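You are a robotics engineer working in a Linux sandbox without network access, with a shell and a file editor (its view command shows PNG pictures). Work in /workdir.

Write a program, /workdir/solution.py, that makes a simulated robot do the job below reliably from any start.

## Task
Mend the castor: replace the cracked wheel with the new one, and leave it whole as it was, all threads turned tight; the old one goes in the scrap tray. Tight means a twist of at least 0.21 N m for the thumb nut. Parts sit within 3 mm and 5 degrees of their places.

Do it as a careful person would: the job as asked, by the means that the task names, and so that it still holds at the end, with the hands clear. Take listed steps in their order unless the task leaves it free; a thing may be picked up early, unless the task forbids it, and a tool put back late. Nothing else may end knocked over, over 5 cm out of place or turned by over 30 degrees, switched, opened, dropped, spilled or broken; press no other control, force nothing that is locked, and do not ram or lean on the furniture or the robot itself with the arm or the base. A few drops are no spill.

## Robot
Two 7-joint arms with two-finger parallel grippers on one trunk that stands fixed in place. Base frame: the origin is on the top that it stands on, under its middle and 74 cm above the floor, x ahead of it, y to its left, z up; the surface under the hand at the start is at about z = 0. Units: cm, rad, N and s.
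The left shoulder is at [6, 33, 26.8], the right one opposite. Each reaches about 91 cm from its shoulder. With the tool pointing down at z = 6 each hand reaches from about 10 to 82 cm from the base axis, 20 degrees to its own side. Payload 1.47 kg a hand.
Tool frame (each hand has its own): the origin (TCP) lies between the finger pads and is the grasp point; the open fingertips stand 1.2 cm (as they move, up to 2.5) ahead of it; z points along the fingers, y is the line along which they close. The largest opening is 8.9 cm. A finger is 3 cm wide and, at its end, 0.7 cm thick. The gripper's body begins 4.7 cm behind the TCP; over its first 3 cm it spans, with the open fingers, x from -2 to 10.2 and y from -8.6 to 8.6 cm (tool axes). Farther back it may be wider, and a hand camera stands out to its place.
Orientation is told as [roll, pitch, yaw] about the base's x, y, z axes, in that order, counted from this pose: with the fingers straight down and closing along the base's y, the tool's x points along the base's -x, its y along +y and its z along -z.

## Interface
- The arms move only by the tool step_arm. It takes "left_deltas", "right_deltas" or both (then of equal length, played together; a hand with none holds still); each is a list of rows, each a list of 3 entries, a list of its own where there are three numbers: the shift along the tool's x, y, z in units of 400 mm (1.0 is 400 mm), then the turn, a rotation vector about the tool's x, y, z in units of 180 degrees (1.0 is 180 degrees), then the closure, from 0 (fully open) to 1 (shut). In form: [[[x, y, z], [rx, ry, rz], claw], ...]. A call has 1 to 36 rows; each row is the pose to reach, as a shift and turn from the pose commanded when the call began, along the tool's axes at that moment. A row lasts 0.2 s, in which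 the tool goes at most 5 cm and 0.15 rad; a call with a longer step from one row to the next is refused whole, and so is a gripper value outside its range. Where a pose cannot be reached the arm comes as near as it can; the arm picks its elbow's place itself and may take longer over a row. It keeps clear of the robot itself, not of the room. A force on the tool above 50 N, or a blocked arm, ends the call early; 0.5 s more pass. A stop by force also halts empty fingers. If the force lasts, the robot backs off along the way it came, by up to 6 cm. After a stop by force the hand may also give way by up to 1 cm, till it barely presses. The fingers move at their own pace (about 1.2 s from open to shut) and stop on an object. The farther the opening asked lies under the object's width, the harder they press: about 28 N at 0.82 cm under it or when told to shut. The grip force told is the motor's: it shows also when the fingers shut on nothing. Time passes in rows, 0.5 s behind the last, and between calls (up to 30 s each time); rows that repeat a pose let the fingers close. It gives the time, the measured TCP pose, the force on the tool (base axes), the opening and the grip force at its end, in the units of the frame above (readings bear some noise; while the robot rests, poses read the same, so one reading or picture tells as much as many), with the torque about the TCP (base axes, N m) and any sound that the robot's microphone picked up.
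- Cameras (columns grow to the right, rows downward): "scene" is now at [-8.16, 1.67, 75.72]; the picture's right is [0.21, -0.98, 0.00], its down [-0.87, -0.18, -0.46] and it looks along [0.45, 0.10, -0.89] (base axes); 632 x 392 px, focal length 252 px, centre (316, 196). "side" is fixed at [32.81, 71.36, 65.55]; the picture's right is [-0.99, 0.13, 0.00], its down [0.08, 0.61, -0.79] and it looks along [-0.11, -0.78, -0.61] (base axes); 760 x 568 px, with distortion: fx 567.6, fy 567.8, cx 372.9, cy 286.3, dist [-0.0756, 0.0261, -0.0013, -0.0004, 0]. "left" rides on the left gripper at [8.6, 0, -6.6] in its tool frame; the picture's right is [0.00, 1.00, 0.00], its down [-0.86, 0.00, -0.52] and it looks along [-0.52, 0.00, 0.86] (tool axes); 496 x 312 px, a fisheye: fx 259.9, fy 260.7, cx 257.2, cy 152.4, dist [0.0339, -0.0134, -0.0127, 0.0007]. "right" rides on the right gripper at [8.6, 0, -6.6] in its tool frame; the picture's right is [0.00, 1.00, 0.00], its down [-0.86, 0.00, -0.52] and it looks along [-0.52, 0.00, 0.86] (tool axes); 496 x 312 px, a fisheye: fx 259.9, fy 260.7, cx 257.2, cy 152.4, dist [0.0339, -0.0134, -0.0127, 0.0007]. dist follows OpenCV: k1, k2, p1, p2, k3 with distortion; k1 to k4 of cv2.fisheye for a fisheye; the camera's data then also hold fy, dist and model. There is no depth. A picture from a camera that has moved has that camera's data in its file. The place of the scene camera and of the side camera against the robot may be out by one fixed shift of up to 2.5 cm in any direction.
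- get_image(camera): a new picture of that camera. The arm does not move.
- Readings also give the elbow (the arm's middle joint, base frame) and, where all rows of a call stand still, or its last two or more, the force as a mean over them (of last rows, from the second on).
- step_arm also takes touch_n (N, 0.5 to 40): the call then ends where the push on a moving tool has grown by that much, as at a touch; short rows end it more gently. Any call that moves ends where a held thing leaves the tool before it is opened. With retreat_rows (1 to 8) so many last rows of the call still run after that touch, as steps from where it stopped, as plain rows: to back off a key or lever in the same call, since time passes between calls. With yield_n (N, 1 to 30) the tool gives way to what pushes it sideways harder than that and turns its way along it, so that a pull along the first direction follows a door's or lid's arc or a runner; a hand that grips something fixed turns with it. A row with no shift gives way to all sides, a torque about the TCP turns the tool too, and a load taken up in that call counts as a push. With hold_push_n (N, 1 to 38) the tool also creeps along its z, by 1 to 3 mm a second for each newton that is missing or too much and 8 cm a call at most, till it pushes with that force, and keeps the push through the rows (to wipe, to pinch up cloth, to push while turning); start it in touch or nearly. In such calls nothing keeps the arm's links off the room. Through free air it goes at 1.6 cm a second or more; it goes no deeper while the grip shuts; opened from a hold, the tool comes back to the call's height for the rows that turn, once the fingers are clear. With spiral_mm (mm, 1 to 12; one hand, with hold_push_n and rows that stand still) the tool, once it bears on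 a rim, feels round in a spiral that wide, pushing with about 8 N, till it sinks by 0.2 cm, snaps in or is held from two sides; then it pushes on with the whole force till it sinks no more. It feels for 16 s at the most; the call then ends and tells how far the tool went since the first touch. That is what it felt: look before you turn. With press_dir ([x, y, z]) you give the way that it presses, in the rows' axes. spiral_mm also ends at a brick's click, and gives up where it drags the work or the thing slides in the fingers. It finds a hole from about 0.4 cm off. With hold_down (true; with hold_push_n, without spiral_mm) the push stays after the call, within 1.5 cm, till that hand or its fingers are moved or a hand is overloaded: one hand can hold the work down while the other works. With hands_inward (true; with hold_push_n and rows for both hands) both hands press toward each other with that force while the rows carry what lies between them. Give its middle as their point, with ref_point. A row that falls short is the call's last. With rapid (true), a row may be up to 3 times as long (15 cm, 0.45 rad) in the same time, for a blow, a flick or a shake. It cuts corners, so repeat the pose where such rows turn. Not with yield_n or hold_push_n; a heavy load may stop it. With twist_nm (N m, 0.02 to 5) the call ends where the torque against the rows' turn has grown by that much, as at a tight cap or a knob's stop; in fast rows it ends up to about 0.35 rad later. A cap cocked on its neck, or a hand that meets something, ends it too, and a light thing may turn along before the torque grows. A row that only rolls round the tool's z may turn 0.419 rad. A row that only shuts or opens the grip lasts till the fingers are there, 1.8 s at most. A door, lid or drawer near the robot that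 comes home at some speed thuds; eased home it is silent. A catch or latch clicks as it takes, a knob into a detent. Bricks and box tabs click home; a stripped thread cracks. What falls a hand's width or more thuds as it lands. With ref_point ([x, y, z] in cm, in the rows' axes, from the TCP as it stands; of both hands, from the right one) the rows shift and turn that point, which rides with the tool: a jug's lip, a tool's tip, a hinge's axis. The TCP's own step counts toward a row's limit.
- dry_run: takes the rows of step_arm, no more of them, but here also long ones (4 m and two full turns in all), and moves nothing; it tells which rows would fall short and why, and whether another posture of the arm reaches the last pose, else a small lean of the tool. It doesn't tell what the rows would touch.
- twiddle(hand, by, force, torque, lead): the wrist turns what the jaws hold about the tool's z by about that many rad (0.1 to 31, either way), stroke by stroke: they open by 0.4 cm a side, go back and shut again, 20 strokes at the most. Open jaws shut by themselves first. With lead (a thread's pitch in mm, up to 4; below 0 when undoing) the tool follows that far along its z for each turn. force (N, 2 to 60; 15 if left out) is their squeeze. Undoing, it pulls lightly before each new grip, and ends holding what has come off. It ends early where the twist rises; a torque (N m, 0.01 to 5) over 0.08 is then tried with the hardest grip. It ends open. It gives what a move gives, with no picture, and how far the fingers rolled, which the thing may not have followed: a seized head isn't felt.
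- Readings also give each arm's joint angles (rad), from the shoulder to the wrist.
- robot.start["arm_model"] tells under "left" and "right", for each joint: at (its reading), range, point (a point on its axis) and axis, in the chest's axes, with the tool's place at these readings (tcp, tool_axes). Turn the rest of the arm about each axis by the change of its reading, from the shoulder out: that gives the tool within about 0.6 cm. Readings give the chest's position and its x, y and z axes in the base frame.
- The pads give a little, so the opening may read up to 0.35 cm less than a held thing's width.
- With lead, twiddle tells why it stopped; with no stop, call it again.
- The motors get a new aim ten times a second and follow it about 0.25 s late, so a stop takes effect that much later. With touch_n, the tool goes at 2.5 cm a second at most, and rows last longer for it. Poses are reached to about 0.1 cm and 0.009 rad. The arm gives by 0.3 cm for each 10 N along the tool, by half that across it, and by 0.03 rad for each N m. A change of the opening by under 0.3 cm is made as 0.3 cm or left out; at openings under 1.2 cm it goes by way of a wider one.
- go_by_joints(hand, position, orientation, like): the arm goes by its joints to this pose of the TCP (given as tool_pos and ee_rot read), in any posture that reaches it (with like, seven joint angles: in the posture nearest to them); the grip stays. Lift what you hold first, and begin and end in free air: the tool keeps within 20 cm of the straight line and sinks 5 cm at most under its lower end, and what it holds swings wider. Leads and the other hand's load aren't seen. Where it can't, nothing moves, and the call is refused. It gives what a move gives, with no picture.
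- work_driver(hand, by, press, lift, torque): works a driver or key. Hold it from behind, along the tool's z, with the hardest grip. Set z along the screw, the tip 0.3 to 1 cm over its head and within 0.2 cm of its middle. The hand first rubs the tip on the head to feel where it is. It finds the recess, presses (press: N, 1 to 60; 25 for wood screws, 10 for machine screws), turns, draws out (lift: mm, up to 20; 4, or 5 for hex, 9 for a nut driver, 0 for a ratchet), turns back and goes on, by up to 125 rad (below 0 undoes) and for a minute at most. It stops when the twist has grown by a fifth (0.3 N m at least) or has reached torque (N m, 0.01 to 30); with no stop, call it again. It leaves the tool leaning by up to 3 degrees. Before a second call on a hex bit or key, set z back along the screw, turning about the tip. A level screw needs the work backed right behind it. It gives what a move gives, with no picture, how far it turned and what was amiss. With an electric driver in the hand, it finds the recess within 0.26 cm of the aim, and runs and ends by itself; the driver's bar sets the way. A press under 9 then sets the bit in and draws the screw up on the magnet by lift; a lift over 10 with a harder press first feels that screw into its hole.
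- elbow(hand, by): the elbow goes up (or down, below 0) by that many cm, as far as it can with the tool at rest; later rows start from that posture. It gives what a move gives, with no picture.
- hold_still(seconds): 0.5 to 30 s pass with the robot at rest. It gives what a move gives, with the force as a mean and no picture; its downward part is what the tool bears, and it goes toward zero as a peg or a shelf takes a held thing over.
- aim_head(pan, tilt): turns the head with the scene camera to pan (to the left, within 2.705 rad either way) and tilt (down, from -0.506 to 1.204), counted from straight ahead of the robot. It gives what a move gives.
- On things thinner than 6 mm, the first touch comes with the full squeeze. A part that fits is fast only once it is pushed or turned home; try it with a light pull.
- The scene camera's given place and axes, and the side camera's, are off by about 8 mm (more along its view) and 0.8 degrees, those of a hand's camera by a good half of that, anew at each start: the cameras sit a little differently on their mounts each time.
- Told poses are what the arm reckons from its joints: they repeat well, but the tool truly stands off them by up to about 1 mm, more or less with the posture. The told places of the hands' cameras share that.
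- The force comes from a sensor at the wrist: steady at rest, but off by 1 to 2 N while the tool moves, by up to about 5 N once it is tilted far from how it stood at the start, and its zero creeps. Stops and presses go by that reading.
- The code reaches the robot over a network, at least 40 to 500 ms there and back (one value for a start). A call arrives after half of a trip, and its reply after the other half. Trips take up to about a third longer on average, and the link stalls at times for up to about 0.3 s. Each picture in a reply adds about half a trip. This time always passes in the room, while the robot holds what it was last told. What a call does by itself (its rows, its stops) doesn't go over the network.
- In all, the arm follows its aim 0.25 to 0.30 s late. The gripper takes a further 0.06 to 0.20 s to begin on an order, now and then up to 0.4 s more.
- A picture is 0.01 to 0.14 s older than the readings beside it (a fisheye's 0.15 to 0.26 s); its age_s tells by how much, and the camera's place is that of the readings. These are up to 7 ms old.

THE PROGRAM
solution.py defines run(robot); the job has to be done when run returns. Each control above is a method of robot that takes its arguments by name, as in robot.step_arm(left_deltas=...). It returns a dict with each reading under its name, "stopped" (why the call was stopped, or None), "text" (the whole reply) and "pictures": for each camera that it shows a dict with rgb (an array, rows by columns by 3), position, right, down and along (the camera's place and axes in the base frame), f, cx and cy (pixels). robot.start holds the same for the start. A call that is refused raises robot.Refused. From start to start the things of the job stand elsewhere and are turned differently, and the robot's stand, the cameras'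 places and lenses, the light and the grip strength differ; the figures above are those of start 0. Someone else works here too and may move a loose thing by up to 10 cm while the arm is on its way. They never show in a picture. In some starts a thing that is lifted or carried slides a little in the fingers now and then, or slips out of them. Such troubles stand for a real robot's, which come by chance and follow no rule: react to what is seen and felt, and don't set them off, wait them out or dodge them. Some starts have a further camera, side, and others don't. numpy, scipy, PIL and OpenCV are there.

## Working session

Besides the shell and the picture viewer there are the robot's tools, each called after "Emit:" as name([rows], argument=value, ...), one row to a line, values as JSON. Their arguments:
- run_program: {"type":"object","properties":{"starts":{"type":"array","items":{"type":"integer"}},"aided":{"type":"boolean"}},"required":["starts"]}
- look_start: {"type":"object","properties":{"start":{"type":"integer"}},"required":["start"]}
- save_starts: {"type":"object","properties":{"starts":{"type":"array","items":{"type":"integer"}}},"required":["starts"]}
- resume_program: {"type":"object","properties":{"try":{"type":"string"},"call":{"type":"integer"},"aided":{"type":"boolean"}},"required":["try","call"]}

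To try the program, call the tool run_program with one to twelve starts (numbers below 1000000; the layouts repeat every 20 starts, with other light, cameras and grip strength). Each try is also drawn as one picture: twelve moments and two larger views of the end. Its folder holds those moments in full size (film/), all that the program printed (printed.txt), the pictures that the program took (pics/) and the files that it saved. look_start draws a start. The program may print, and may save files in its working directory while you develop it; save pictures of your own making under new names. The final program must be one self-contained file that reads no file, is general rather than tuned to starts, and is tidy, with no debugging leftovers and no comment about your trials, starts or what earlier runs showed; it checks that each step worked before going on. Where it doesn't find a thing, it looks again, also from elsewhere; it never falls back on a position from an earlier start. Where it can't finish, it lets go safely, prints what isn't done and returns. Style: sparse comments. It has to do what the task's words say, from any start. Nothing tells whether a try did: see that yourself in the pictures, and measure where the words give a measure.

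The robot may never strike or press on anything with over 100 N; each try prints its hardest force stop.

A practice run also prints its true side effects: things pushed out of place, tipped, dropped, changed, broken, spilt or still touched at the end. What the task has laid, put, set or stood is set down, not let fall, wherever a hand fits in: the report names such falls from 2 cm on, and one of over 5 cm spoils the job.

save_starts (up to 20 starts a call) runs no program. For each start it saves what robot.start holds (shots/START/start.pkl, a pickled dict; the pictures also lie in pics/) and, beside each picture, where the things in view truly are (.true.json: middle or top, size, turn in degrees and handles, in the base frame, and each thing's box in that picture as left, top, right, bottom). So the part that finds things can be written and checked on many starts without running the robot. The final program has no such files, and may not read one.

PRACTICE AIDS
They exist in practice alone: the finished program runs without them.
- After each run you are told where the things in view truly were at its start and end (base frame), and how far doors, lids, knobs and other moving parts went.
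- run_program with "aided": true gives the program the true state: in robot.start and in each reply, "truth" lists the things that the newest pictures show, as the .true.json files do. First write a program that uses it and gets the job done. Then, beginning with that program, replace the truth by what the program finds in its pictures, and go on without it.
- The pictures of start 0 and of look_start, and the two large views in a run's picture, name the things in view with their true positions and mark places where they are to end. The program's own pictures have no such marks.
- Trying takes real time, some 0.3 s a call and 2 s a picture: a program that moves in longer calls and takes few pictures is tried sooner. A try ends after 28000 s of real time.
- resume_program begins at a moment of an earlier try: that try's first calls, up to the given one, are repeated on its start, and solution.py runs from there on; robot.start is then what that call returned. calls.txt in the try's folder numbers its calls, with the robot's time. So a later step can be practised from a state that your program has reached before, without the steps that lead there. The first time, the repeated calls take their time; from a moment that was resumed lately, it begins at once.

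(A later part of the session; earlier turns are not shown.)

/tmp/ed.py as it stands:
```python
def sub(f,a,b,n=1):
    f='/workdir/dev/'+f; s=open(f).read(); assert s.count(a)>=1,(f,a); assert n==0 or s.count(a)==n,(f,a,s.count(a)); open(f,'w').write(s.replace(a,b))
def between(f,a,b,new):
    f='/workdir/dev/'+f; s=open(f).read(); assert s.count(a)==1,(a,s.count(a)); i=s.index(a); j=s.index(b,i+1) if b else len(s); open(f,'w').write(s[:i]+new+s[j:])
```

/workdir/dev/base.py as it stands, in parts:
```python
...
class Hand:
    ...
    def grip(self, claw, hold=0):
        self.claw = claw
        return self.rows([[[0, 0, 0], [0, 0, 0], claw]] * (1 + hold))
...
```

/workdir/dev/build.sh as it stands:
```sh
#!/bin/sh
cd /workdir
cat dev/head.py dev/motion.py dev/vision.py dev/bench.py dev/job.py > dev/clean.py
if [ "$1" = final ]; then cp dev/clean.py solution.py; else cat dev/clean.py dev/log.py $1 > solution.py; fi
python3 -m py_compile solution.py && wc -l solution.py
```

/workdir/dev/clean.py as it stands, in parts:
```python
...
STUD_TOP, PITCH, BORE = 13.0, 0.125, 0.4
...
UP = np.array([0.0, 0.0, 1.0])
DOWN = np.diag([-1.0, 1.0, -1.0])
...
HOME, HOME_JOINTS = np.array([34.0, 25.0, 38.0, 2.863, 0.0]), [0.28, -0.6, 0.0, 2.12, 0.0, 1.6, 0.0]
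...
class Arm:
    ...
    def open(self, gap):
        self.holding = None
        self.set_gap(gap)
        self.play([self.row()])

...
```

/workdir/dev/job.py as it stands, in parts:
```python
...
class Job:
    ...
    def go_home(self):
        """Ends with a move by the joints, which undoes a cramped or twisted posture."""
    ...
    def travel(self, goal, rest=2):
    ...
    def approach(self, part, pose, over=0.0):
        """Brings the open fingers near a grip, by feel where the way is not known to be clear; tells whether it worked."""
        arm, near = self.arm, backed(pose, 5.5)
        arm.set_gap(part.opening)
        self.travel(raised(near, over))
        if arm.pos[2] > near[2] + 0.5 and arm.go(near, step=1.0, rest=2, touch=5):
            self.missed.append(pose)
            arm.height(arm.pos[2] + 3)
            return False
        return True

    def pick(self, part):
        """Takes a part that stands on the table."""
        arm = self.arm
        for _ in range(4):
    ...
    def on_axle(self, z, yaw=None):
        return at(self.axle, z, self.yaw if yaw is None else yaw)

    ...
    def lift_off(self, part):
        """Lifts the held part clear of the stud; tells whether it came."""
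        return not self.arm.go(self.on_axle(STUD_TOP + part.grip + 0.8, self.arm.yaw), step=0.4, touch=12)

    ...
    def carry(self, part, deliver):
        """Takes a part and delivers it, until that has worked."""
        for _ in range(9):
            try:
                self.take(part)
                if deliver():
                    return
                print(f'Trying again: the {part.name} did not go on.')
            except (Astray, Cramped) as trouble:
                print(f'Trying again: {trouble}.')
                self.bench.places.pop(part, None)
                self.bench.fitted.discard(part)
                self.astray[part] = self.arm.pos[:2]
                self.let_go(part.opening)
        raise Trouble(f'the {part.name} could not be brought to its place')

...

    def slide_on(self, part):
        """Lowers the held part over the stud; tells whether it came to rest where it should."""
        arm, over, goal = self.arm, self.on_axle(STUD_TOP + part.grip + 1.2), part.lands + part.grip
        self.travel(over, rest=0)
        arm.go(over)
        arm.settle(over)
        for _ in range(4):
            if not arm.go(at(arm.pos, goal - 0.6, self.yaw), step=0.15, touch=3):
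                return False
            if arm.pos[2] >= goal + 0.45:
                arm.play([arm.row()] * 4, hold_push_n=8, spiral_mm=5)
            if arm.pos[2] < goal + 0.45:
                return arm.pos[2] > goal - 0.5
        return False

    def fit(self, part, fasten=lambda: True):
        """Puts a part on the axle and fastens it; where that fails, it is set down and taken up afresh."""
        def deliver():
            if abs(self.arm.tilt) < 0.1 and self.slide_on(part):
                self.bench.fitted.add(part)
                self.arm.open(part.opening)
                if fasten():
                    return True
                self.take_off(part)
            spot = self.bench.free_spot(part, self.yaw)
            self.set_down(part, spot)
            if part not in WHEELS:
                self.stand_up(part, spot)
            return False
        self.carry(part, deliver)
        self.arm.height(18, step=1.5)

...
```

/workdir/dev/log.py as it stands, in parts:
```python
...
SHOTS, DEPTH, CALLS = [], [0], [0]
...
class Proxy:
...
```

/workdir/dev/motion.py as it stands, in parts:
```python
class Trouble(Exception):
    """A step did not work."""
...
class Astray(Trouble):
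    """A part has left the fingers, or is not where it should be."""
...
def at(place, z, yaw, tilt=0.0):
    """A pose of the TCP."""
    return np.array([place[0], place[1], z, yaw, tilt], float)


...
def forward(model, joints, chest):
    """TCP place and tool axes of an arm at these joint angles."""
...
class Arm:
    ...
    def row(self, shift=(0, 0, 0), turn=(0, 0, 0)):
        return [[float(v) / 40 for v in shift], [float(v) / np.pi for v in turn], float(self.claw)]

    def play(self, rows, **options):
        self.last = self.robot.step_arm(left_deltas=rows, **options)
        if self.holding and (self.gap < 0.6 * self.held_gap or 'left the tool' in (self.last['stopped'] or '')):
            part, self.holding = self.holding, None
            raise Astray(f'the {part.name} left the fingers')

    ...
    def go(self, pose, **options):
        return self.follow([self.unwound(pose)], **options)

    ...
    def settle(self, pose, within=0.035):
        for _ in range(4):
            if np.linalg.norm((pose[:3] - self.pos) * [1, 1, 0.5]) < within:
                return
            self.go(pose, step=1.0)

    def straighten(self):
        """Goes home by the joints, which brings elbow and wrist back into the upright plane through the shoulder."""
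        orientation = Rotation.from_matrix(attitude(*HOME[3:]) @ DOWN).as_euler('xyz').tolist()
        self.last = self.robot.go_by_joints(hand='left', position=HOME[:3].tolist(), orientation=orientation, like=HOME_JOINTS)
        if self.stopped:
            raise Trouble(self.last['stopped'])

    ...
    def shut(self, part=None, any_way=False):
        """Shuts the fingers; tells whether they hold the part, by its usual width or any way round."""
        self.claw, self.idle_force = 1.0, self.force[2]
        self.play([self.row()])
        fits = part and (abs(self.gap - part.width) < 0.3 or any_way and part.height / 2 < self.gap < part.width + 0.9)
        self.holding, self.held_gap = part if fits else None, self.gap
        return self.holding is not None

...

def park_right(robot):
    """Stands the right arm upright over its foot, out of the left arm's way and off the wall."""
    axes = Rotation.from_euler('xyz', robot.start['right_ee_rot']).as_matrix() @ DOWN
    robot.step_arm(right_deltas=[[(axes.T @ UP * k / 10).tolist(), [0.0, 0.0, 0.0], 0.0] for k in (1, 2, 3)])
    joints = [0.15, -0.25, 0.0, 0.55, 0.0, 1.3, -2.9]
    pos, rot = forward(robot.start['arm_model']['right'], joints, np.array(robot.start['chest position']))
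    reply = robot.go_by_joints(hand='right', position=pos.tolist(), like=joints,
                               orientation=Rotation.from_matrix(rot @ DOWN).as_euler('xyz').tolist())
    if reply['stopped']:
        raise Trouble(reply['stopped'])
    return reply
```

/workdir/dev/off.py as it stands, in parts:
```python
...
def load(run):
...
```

```bash
cd /workdir; echo "== 124"; cut -c1-420 runs/044_start124/log.txt; echo "== 122"; tail -45 runs/044_start122/log.txt | sed -e 's/ j3=.* ez=[^ ]*//' | cut -c1-260
```

```text
== 124
# look_round
  [1] t=1 n=0 p=[37.78, 26.67, 39.68] r=[0.003, 0.0, -0.004] F=[0.3, 0.0, 0.0] Mz=0.01 gap=8.87 j7=-2.438 j3=-0.677 j5=-0.445 ez=51.19  
  [2] REFUSED go_by_joints it found no way there; nothing moved
! look_round Refused('it found no way there; nothing moved')
# clear_away
## let_go 8.87
  [3] t=2 n=1 p=[37.78, 26.67, 39.68] r=[0.002, 0.0, -0.002] F=[0.0, 0.1, -0.1] Mz=0.0 gap=8.87 j7=-2.438 j3=-0.677 j5=-0.445 ez=51.19  
  [4] t=4 n=2 p=[37.77, 26.69, 44.71] r=[0.002, -0.002, -0.004] F=[0.0, 0.1, 0.2] Mz=0.01 gap=8.87 j7=-2.473 j3=-0.661 j5=-0.407 ez=52.49  
  [5] t=4 n=1 p=[37.75, 26.67, 44.69] r=[0.003, 0.0, -0.002] F=[0.2, 0.1, 0.3] Mz=0.0 gap=8.87 j7=-2.473 j3=-0.661 j5=-0.407 ez=52.49  
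== 122
##### approach nut [55.   29.    2.8   4.04  0.  ]
  [197] t=418 n=27 p=[54.94, 29.0, 8.33] r=[-0.005, 0.0, -2.244] F=[0.5, 0.4, -0.3] Mz=0.0 gap=5.04 j7=1.176  
===== approach -> True
  [198] pic 14 
##### sweep (view) nut [55. 29.] 3 0.08 (0.00)
===== sweep -> ([54.95 28.96],0.00,0.97)
##### grasp nut [54.95 28.96  2.8   4.04  0.  ]
  [199] t=422 n=12 p=[55.01, 28.98, 2.87] r=[0.004, 0.0, -2.238] F=[0.4, 0.4, -0.3] Mz=0.0 gap=5.04 j7=1.251 {'touch_n': 7} 
  [200] t=423 n=1 p=[55.01, 28.99, 2.77] r=[-0.002, 0.0, -2.243] F=[0.4, 0.4, -0.2] Mz=0.0 gap=5.04 j7=1.25  
  [201] t=424 n=1 p=[54.95, 28.89, 2.87] r=[0.0, 0.0, -2.241] F=[0.4, 0.4, -0.4] Mz=0.0 gap=5.04 j7=1.251  
  [202] t=425 n=1 p=[54.88, 29.05, 2.76] r=[-0.002, 0.0, -2.241] F=[0.4, 0.4, -0.3] Mz=0.0 gap=5.04 j7=1.25  
  [203] t=426 n=1 p=[55.0, 29.02, 2.73] r=[0.0, 0.0, -2.241] F=[0.4, 0.4, -0.4] Mz=0.0 gap=5.04 j7=1.25  
  [204] t=428 n=1 p=[54.94, 28.92, 2.77] r=[0.0, 0.0, -2.241] F=[0.4, 0.5, -0.2] Mz=0.0 gap=3.0 j7=1.251  
===== grasp -> True
  [205] t=429 n=1 p=[54.94, 28.91, 2.76] r=[0.0, 0.0, -2.241] F=[0.5, 0.5, -0.2] Mz=0.0 gap=5.0 j7=1.251  
  [206] t=432 n=12 p=[55.0, 28.97, 3.22] r=[-0.005, 0.004, 2.473] F=[0.6, 0.1, -0.4] Mz=-0.01 gap=5.0 j7=-0.14  
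##### grasp nut [54.95 28.96  2.8   2.47  0.  ]
  [207] t=433 n=1 p=[54.9, 28.96, 2.77] r=[0.005, -0.003, 2.466] F=[0.4, 0.4, -0.4] Mz=0.0 gap=5.0 j7=-0.148 {'touch_n': 7} 
  [208] t=435 n=1 p=[54.9, 28.96, 2.78] r=[0.005, -0.003, 2.466] F=[0.4, 0.5, -0.3] Mz=-0.01 gap=3.0 j7=-0.148  
===== grasp -> True
### slide_on nut
  [209] dry every row is in reach
  [210] t=440 n=18 p=[27.92, -4.99, 17.16] r=[-0.004, 0.002, 1.511] F=[0.4, 0.3, -0.8] Mz=0.0 gap=3.0 j7=-0.475  
  [211] t=440 n=1 p=[27.81, -4.83, 16.92] r=[0.003, -0.003, 1.503] F=[0.2, 0.8, -1.0] Mz=0.0 gap=3.0 j7=-0.49  
  [212] t=442 n=1 p=[27.82, -4.82, 17.03] r=[-0.003, 0.002, 1.503] F=[0.3, 0.8, -1.0] Mz=0.0 gap=3.0 j7=-0.471  
  [213] t=443 n=1 p=[27.76, -4.96, 17.04] r=[0.004, -0.003, 1.503] F=[0.5, 0.4, -1.0] Mz=0.0 gap=3.0 j7=-0.49  
  [214] t=444 n=1 p=[27.83, -4.81, 17.0] r=[-0.003, 0.0, 1.513] F=[0.3, 0.5, -0.9] Mz=0.0 gap=3.0 j7=-0.463  
  [215] t=444 n=1 p=[27.83, -4.8, 16.96] r=[-0.004, 0.0, 1.503] F=[0.4, 0.6, -0.9] Mz=0.0 gap=3.0 j7=-0.471  
  [216] t=448 n=27 p=[27.83, -4.91, 15.44] r=[0.003, -0.003, 1.503] F=[0.4, 0.8, 0.0] Mz=0.0 gap=3.0 j7=-0.56 {'touch_n': 3} stopped in row 13 (left hand): the force on the tool changed by as much as was asked; the commanded pose now lies on the row's line, as
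  [217] t=458 n=4 p=[27.84, -5.07, 12.5] r=[0.023, -0.002, 1.509] F=[-7.6, 13.4, 24.9] Mz=0.0 gap=2.95 j7=-0.787 {'hold_push_n': 8, 'spiral_mm': 5} the left tool went since the first touch: [0.01, -0.15, -2.93]
=== slide_on -> False
=== free_spot -> [ 31. -22.]
### set_down nut [ 31. -22.]
  [218] dry every row is in reach
  [219] dry every row is in reach
  [220] t=460 n=11 p=[27.84, -4.92, 12.91] r=[0.016, -0.002, 1.511] F=[1.2, 0.0, -0.7] Mz=0.01 gap=2.95 j7=-0.747  stops so far: 1, the hardest at 50 N | stopped in row 2 (left hand): the force on the tool passed its limit at 50 N (the readings are from after 
!!! set_down Trouble('stopped in row 2 (left hand): the force on the tool passed its limit at 50 N (the readings are from after the stop); the commanded pose is now the measured one')
!! carry Trouble('stopped in row 2 (left hand): the force on the tool passed its limit at 50 N (the readings are from after the stop); the commanded pose is now the measured one')
! fit Trouble('stopped in row 2 (left hand): the force on the tool passed its limit at 50 N (the readings are from after the stop); the commanded pose is now the measured one')
# clear_away
## let_go 5.45
  [221] t=461 n=33 p=[27.83, -4.92, 12.89] r=[0.005, -0.002, 1.511] F=[0.8, 0.4, -0.6] Mz=-0.01 gap=2.95 j7=-0.733 {'touch_n': 3} stops so far: 1, the hardest at 50 N | stopped in row 2 (left hand): the force on the tool changed by as much as was asked; the co
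  [222] t=462 n=1 p=[27.81, -4.91, 12.88] r=[-0.002, 0.002, 1.511] F=[0.3, 0.5, -0.4] Mz=0.0 gap=5.47 j7=-0.717  stops so far: 1, the hardest at 50 N
  [223] t=463 n=2 p=[27.82, -4.98, 17.91] r=[0.002, 0.0, 1.506] F=[0.4, 0.2, -0.6] Mz=0.0 gap=5.47 j7=-0.424  stops so far: 1, the hardest at 50 N
  [224] t=465 n=6 p=[27.86, -4.96, 34.0] r=[-0.004, -0.003, 1.508] F=[0.6, 0.6, -0.5] Mz=0.0 gap=5.47 j7=-0.339  stops so far: 1, the hardest at 50 N
```

View /workdir/runs/044_start124/film.png

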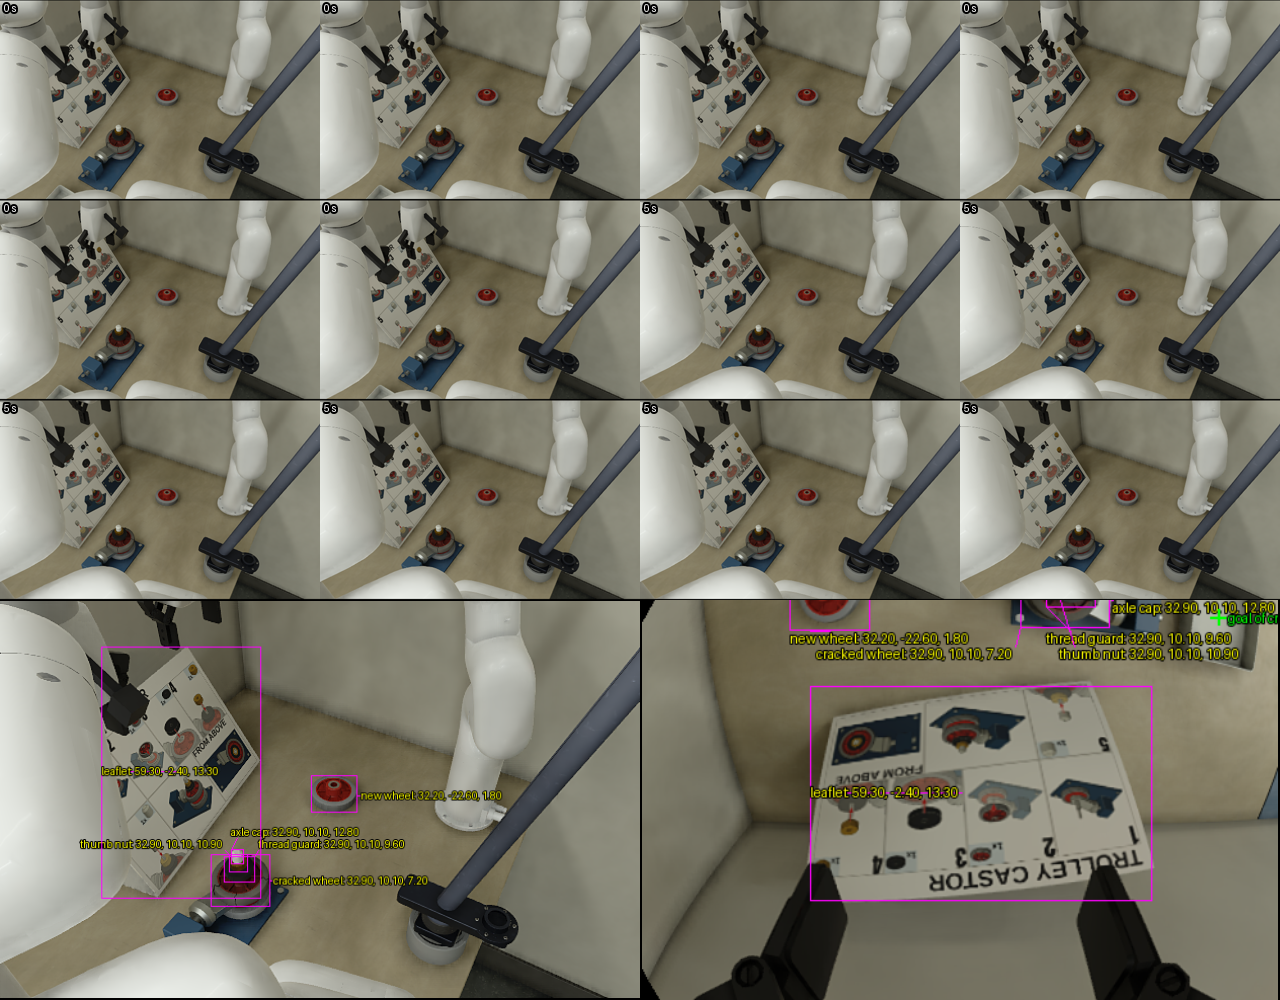

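View /workdir/runs/044_start122/film.png

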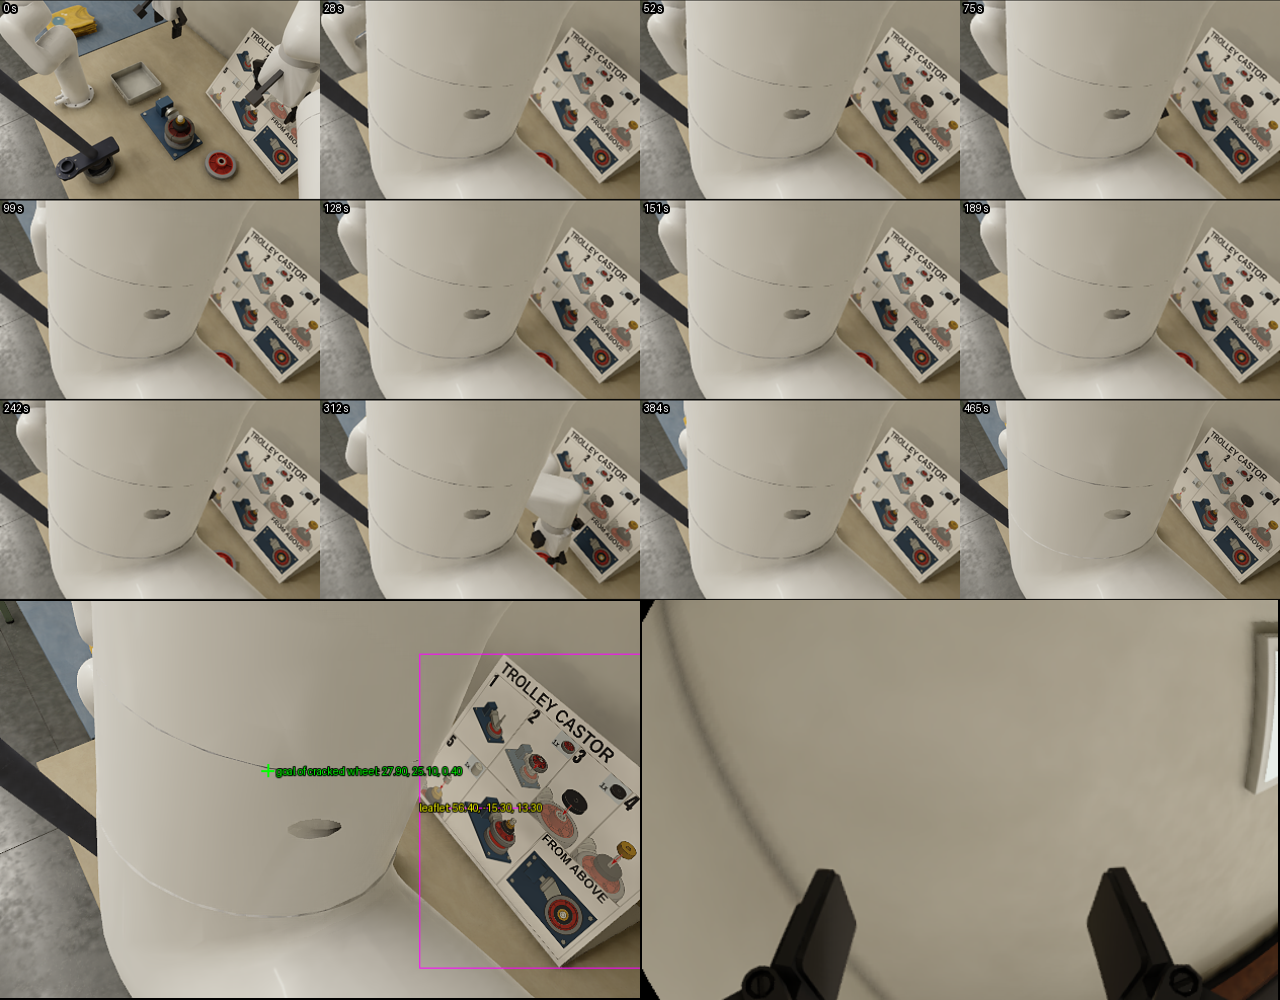

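Emit:
save_starts(starts=[4,64,84,124,144,164,184,204,140,141,142,143,145,146,147,148,149,150,151,152])

```text
shots/4: start.pkl, pics/000_scene.true.json, pics/000_right.true.json, pics/000_left.true.json, pics/000_side.true.json
shots/64: start.pkl, pics/000_scene.true.json, pics/000_right.true.json, pics/000_left.true.json, pics/000_side.true.json
shots/84: start.pkl, pics/000_scene.true.json, pics/000_right.true.json, pics/000_left.true.json, pics/000_side.true.json
shots/124: start.pkl, pics/000_scene.true.json, pics/000_right.true.json, pics/000_left.true.json, pics/000_side.true.json
shots/144: start.pkl, pics/000_scene.true.json, pics/000_right.true.json, pics/000_left.true.json, pics/000_side.true.json
shots/164: start.pkl, pics/000_scene.true.json, pics/000_right.true.json, pics/000_left.true.json, pics/000_side.true.json
shots/184: start.pkl, pics/000_scene.true.json, pics/000_right.true.json, pics/000_left.true.json, pics/000_side.true.json
shots/204: start.pkl, pics/000_scene.true.json, pics/000_right.true.json, pics/000_left.true.json, pics/000_side.true.json
shots/140: start.pkl, pics/000_scene.true.json, pics/000_right.true.json, pics/000_left.true.json, pics/000_side.true.json
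shots/141: start.pkl, pics/000_scene.true.json, pics/000_right.true.json, pics/000_left.true.json, pics/000_side.true.json
shots/142: start.pkl, pics/000_scene.true.json, pics/000_right.true.json, pics/000_left.true.json, pics/000_side.true.json
shots/143: start.pkl, pics/000_scene.true.json, pics/000_right.true.json, pics/000_left.true.json, pics/000_side.true.json
shots/145: start.pkl, pics/000_scene.true.json, pics/000_right.true.json, pics/000_left.true.json, pics/000_side.true.json
shots/146: start.pkl, pics/000_scene.true.json, pics/000_right.true.json, pics/000_left.true.json, pics/000_side.true.json
shots/147: start.pkl, pics/000_scene.true.json, pics/000_right.true.json, pics/000_left.true.json, pics/000_side.true.json
shots/148: start.pkl, pics/000_scene.true.json, pics/000_right.true.json, pics/000_left.true.json, pics/000_side.true.json
shots/149: start.pkl, pics/000_scene.true.json, pics/000_right.true.json, pics/000_left.true.json, pics/000_side.true.json
shots/150: start.pkl, pics/000_scene.true.json, pics/000_right.true.json, pics/000_left.true.json, pics/000_side.true.json
shots/151: start.pkl, pics/000_scene.true.json, pics/000_right.true.json, pics/000_left.true.json, pics/000_side.true.json
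shots/152: start.pkl, pics/000_scene.true.json, pics/000_right.true.json, pics/000_left.true.json, pics/000_side.true.json
```

```bash
cd /workdir; python3 - <<'E'
import pickle,glob,numpy as np
for n in sorted(int(d.split('/')[1]) for d in glob.glob('shots/*/start.pkl')):
    s=pickle.load(open(f'shots/{n}/start.pkl','rb'))
    print(n,'L',np.round(s['left_tool_pos']),np.round(s['left_joint angles'],1),'R',np.round(s['right_tool_pos']),np.round(s['right_ee_rot'],2),np.round(s['right_joint angles'],2),np.round(s['right_elbow']))
print(s['arm_model']['right']['range'])
E
```

```text
0 L [37. 12. 40.] [ 0.9 -0.3 -0.2  1.9 -0.1  1.6 -2.5] R [ 35. -18.  35.] [0. 0. 0.] [ 1.07 -0.6  -0.42  2.18 -0.23  1.52 -2.41] [  2. -45.  54.]
1 L [36. 15. 41.] [ 1.1 -0.4 -0.4  1.9 -0.2  1.7 -2.4] R [ 35. -18.  36.] [0. 0. 0.] [ 1.09 -0.57 -0.43  2.13 -0.23  1.54 -2.41] [  2. -45.  54.]
2 L [37. 14. 38.] [ 1.2 -0.4 -0.5  2.  -0.2  1.6 -2.4] R [ 35. -17.  36.] [-0.  0.  0.] [ 1.1  -0.54 -0.44  2.12 -0.22  1.52 -2.4 ] [  3. -44.  54.]
3 L [37. 13. 40.] [ 0.9 -0.4 -0.3  1.9 -0.1  1.6 -2.5] R [ 35. -18.  39.] [0. 0. 0.] [ 1.11 -0.57 -0.43  2.03 -0.23  1.64 -2.41] [  3. -45.  54.]
4 L [32. 22. 41.] [ 1.2 -0.7 -0.4  2.  -0.3  1.8 -2.4] R [46. -3. 34.] [ 0. -0.  0.] [ 0.48  0.08  0.17  1.63 -0.01  1.43 -2.49] [ 12. -29.  56.]
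5 L [37. 11. 32.] [ 0.9 -0.3 -0.3  2.1 -0.1  1.4 -2.5] R [ 36. -15.  39.] [-0.  0.  0.] [ 1.08 -0.44 -0.39  1.96 -0.16  1.59 -2.43] [  4. -41.  55.]
6 L [40. 24. 42.] [ 1.5 -0.7 -0.8  1.8 -0.5  1.8 -2.4] R [38. -9. 32.] [-0. -0.  0.] [ 0.84 -0.28 -0.18  2.06 -0.05  1.36 -2.46] [  5. -36.  56.]
7 L [37. 28. 40.] [ 1.5 -0.9 -0.7  2.  -0.5  1.8 -2.3] R [39. -0. 39.] [-0. -0.  0.] [ 0.69 -0.02  0.09  1.6   0.    1.56 -2.37] [  9. -30.  56.]
8 L [38. 10. 35.] [ 0.9 -0.3 -0.2  2.  -0.1  1.4 -2.5] R [ 33. -21.  38.] [0. 0. 0.] [ 1.11 -0.67 -0.43  2.11 -0.26  1.66 -2.4 ] [  1. -47.  53.]
9 L [38.  9. 32.] [ 0.6 -0.3  0.   2.   0.   1.4 -2.5] R [ 35. -19.  40.] [0. 0. 0.] [ 1.12 -0.57 -0.43  2.   -0.22  1.67 -2.41] [  3. -44.  54.]
10 L [31. 24. 42.] [ 1.2 -0.8 -0.4  2.  -0.3  1.8 -2.4] R [38. -8. 37.] [0. 0. 0.] [ 0.74 -0.22 -0.06  1.88 -0.01  1.48 -2.47] [  5. -34.  57.]
11 L [39.  5. 29.] [ 0.6 -0.2  0.1  2.   0.   1.3 -2.5] R [ 38. -27.  36.] [ 0. -0.  0.] [ 1.29 -0.77 -0.7   2.11 -0.46  1.66 -2.43] [  4. -51.  51.]
12 L [38.  8. 38.] [ 0.8 -0.2 -0.1  1.8 -0.   1.5 -2.5] R [ 35. -18.  42.] [0. 0. 0.] [ 1.13 -0.53 -0.43  1.93 -0.22  1.7  -2.41] [  3. -44.  55.]
13 L [37. 14. 34.] [ 0.9 -0.4 -0.3  2.1 -0.1  1.4 -2.5] R [ 34. -20.  39.] [-0.  0.  0.] [ 1.11 -0.62 -0.43  2.06 -0.25  1.66 -2.41] [  2. -46.  53.]
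14 L [37. 27. 40.] [ 1.5 -0.8 -0.7  2.  -0.5  1.8 -2.4] R [38. -9. 37.] [0. 0. 0.] [ 0.82 -0.26 -0.15  1.9  -0.04  1.5  -2.47] [  5. -35.  56.]
15 L [37. 14. 38.] [ 0.9 -0.4 -0.3  2.  -0.1  1.5 -2.5] R [ 35. -18.  39.] [ 0.  0. -0.] [ 1.11 -0.56 -0.43  2.03 -0.22  1.63 -2.41] [  3. -44.  54.]
16 L [37. 14. 32.] [ 0.8 -0.4 -0.2  2.2 -0.1  1.4 -2.5] R [ 36. -14.  32.] [0. 0. 0.] [ 1.   -0.45 -0.36  2.17 -0.16  1.4  -2.44] [  3. -41.  55.]
17 L [35. 17. 35.] [ 1.2 -0.6 -0.5  2.2 -0.3  1.5 -2.4] R [ 37. -13.  39.] [ 0.  0. -0.] [ 0.98 -0.36 -0.31  1.93 -0.11  1.56 -2.45] [  4. -39.  56.]
18 L [46.  3. 35.] [ 0.4  0.1  0.3  1.6 -0.   1.5 -2.5] R [ 38. -27.  33.] [0. 0. 0.] [ 1.26 -0.81 -0.71  2.22 -0.49  1.59 -2.43] [  4. -52.  50.]
19 L [33. 42. 35.] [-0.9 -0.7  0.4  2.2  0.2  1.6  2.5] R [32.  4. 41.] [0. 0. 0.] [ 0.88 -0.05  0.08  1.57  0.    1.62 -2.18] [  8. -30.  56.]
64 L [33. 32. 35.] [ 1.1 -0.9 -0.6  2.3 -0.5  1.7 -2.5] R [46. -5. 35.] [0. 0. 0.] [ 0.52  0.03  0.08  1.67 -0.    1.44 -2.53] [ 11. -30.  56.]
84 L [33. 32. 35.] [ 0.9 -0.9 -0.5  2.3 -0.4  1.7 -2.6] R [46. -2. 32.] [0. 0. 0.] [ 0.44  0.11  0.23  1.65 -0.03  1.38 -2.46] [ 13. -28.  55.]
124 L [38. 27. 40.] [ 1.3 -0.7 -0.7  2.  -0.4  1.8 -2.4] R [46. -2. 33.] [0. 0. 0.] [ 0.44  0.1   0.23  1.64 -0.02  1.4  -2.47] [ 13. -28.  55.]
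140 L [38. 10. 34.] [ 0.9 -0.3 -0.2  2.  -0.1  1.4 -2.5] R [ 34. -20.  35.] [0. 0. 0.] [ 1.09 -0.66 -0.44  2.21 -0.26  1.54 -2.4 ] [  1. -47.  53.]
141 L [36. 15. 38.] [ 0.7 -0.4 -0.1  2.  -0.1  1.5 -2.5] R [ 33. -20.  39.] [-0.  0. -0.] [ 1.11 -0.66 -0.44  2.09 -0.26  1.66 -2.4 ] [  2. -47.  53.]
142 L [37. 14. 32.] [ 1.1 -0.4 -0.4  2.2 -0.2  1.4 -2.4] R [ 36. -15.  41.] [0. 0. 0.] [ 1.   -0.4  -0.34  1.88 -0.13  1.65 -2.46] [  4. -40.  56.]
143 L [37. 13. 33.] [ 1.  -0.4 -0.4  2.1 -0.1  1.4 -2.4] R [ 35. -18.  33.] [0. 0. 0.] [ 1.06 -0.58 -0.43  2.23 -0.23  1.45 -2.41] [  2. -45.  54.]
144 L [32. 23. 38.] [ 1.  -0.8 -0.4  2.2 -0.3  1.7 -2.4] R [32. -4. 40.] [0. 0. 0.] [ 0.76 -0.29  0.06  1.85  0.02  1.58 -2.32] [  3. -35.  56.]
145 L [37. 13. 36.] [ 0.9 -0.4 -0.3  2.  -0.1  1.5 -2.5] R [ 34. -19.  41.] [0. 0. 0.] [ 1.16 -0.61 -0.45  2.   -0.25  1.7  -2.39] [  3. -46.  53.]
146 L [37. 28. 33.] [ 1.4 -1.  -0.7  2.2 -0.6  1.7 -2.3] R [38. -9. 38.] [0. 0. 0.] [ 0.83 -0.24 -0.15  1.87 -0.04  1.52 -2.46] [  5. -35.  57.]
147 L [40. 36. 32.] [ 1.1 -0.8 -0.8  2.2 -0.5  1.6 -2.7] R [39. -2. 41.] [-0.  0.  0.] [ 0.67 -0.04  0.08  1.57  0.    1.62 -2.39] [  9. -30.  56.]
148 L [37. 11. 42.] [ 0.9 -0.3 -0.2  1.8 -0.1  1.6 -2.5] R [ 34. -20.  35.] [0. 0. 0.] [ 1.08 -0.66 -0.43  2.2  -0.26  1.56 -2.41] [  1. -47.  53.]
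149 L [38. 11. 32.] [ 0.7 -0.3 -0.1  2.1 -0.   1.4 -2.5] R [ 34. -20.  36.] [0. 0. 0.] [ 1.09 -0.65 -0.44  2.18 -0.26  1.56 -2.4 ] [  2. -46.  53.]
150 L [38. 27. 32.] [ 1.4 -0.9 -0.8  2.2 -0.6  1.6 -2.3] R [32. -4. 41.] [0. 0. 0.] [ 0.73 -0.25  0.1   1.77  0.03  1.62 -2.32] [  4. -34.  56.]
151 L [46.  8. 41.] [ 0.5  0.   0.1  1.5  0.   1.6 -2.6] R [ 38. -27.  32.] [ 0. -0.  0.] [ 1.26 -0.81 -0.71  2.23 -0.5   1.58 -2.43] [  4. -52.  50.]
152 L [37. 12. 37.] [ 0.9 -0.3 -0.2  2.  -0.1  1.5 -2.5] R [ 42. -25.  37.] [-0.  0.  0.] [ 1.58 -0.75 -0.88  1.96 -0.56  1.7  -2.37] [ 10. -51.  50.]
164 L [31. 23. 38.] [ 1.  -0.8 -0.4  2.2 -0.3  1.7 -2.4] R [39. -7. 35.] [0. 0. 0.] [ 0.68 -0.2   0.    1.9   0.    1.44 -2.46] [  6. -33.  57.]
184 L [36. 30. 37.] [ 1.  -0.8 -0.5  2.2 -0.4  1.7 -2.6] R [38. -7. 34.] [0. 0. 0.] [ 0.69 -0.22 -0.02  1.94 -0.    1.42 -2.47] [  5. -34.  56.]
204 L [38. 27. 37.] [ 1.2 -0.7 -0.7  2.1 -0.4  1.7 -2.5] R [46. -8. 39.] [0. 0. 0.] [ 0.5  -0.01  0.07  1.59  0.    1.56 -2.57] [ 10. -30.  56.]
[[-3.05433, 3.05433], [-2.02458, 2.05949], [-3.05433, 3.05433], [-0.05236, 3.15905], [-3.05433, 3.05433], [-1.65806, 3.10669], [-3.05433, 3.05433]]
```

```bash
cd /workdir; cat > /tmp/e4.py <<'E'
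import sys; sys.path.insert(0,'/tmp')
from ed import *
between('motion.py','def park_right(robot):',None,'''def park_right(robot):
    """Stands the right arm upright over its foot, out of the left arm's way and off the wall."""
    reply, joints = robot.start, [0.15, -0.25, 0.0, 0.55, 0.0, 1.3, -2.9]
    pos, rot = forward(reply['arm_model']['right'], joints, np.array(reply['chest position']))
    orientation = Rotation.from_matrix(rot @ DOWN).as_euler('xyz').tolist()
    for stage in ((35, -20, 48), (32, -26, 54), (36, -14, 56)):
        axes = Rotation.from_euler('xyz', reply['right_ee_rot']).as_matrix() @ DOWN
        shift = np.subtract(stage, reply['right_tool_pos'])
        way = np.vstack([np.linspace(0, shift * UP, 7)[1:], np.linspace(shift * UP, shift, 11)[1:]])
        reply = robot.step_arm(right_deltas=[[(axes.T @ step / 40).tolist(), [0.0, 0.0, 0.0], 0.0] for step in way])
        if reply['stopped']:
            break
        with suppress(robot.Refused):
            reply = robot.go_by_joints(hand='right', position=pos.tolist(), orientation=orientation, like=joints)
            if not reply['stopped']:
                return reply
            break
    raise Trouble('the right arm cannot be stood aside')


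''')
sub('motion.py','''        self.last = self.robot.go_by_joints(hand='left', position=HOME[:3].tolist(), orientation=orientation, like=HOME_JOINTS)
''','''        with suppress(self.robot.Refused):
            self.last = self.robot.go_by_joints(hand='left', position=HOME[:3].tolist(), orientation=orientation, like=HOME_JOINTS)
''')
sub('motion.py','''                    return True
                raise Trouble(self.last['stopped'])
''','''                    return True
                if self.holding:
                    raise Astray(f'the {self.holding.name} has caught on something')
                raise Trouble(self.last['stopped'])
''')
between('job.py','''    def slide_on(self, part):''','''    def fit(self, part''','''    def slide_on(self, part):
        """Lowers the held part over the stud; tells whether it came to rest where it should, else lifts it off."""
        arm, over, goal = self.arm, self.on_axle(STUD_TOP + part.grip + 1.2), part.lands + part.grip
        self.travel(over, rest=0)
        arm.go(over)
        arm.settle(over)
        for _ in range(4):
            if not arm.go(at(arm.pos, goal - 0.6, self.yaw), step=0.15, touch=3):
                break
            if arm.pos[2] >= goal + 0.45:
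                arm.play([arm.row()] * 4, hold_push_n=8, spiral_mm=5)
            if arm.pos[2] < goal - 0.5:  # the fingers have slid down over it
                arm.open(part.opening)
                arm.settle(self.on_axle(goal))
                if not arm.shut(part):
                    raise Astray(f'the {part.name} is not on the axle')
            if arm.pos[2] < goal + 0.45:
                return True
        if not self.lift_off(part):
            raise Astray(f'the {part.name} sticks on the axle')
        return False

''')
sub('job.py',"the {part.name} did not go on.","the {part.name} needs a fresh grip.")
E
python3 /tmp/e4.py; tail -c 300 dev/motion.py | cat -A | tail -4; head -3 dev/vision.py; tail -c 200 dev/old5/motion.py | cat -A | tail -3
cat > dev/ex23.py <<'E'


def run(robot):
    """Only the first moves of both arms."""
    robot = Proxy(robot); job = Job(robot)
    job.arm.last = park_right(robot)
    job.go_home()
    print(np.round(robot.start['right_tool_pos']), CALLS[0], np.round(job.arm.last['right_joint angles'], 2), np.round(job.arm.last['left_joint angles'], 2), 'REFUSED' in open('log.txt').read())
E
dev/build.sh dev/ex23.py
```

```text
            break$
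    raise Trouble('the right arm cannot be stood aside')$
$
$


# Tones are log(red/green), log(blue/green) and log(green), less those of the table.
    if reply['stopped']:$
        raise Trouble(reply['stopped'])$
    return reply$
1474 solution.py
```

```bash
cd /workdir; python3 - <<'E'
s=open('dev/motion.py').read().rstrip('\n')+'\n'; open('dev/motion.py','w').write(s)
E
dev/build.sh dev/ex23.py
```

```text
1472 solution.py
```

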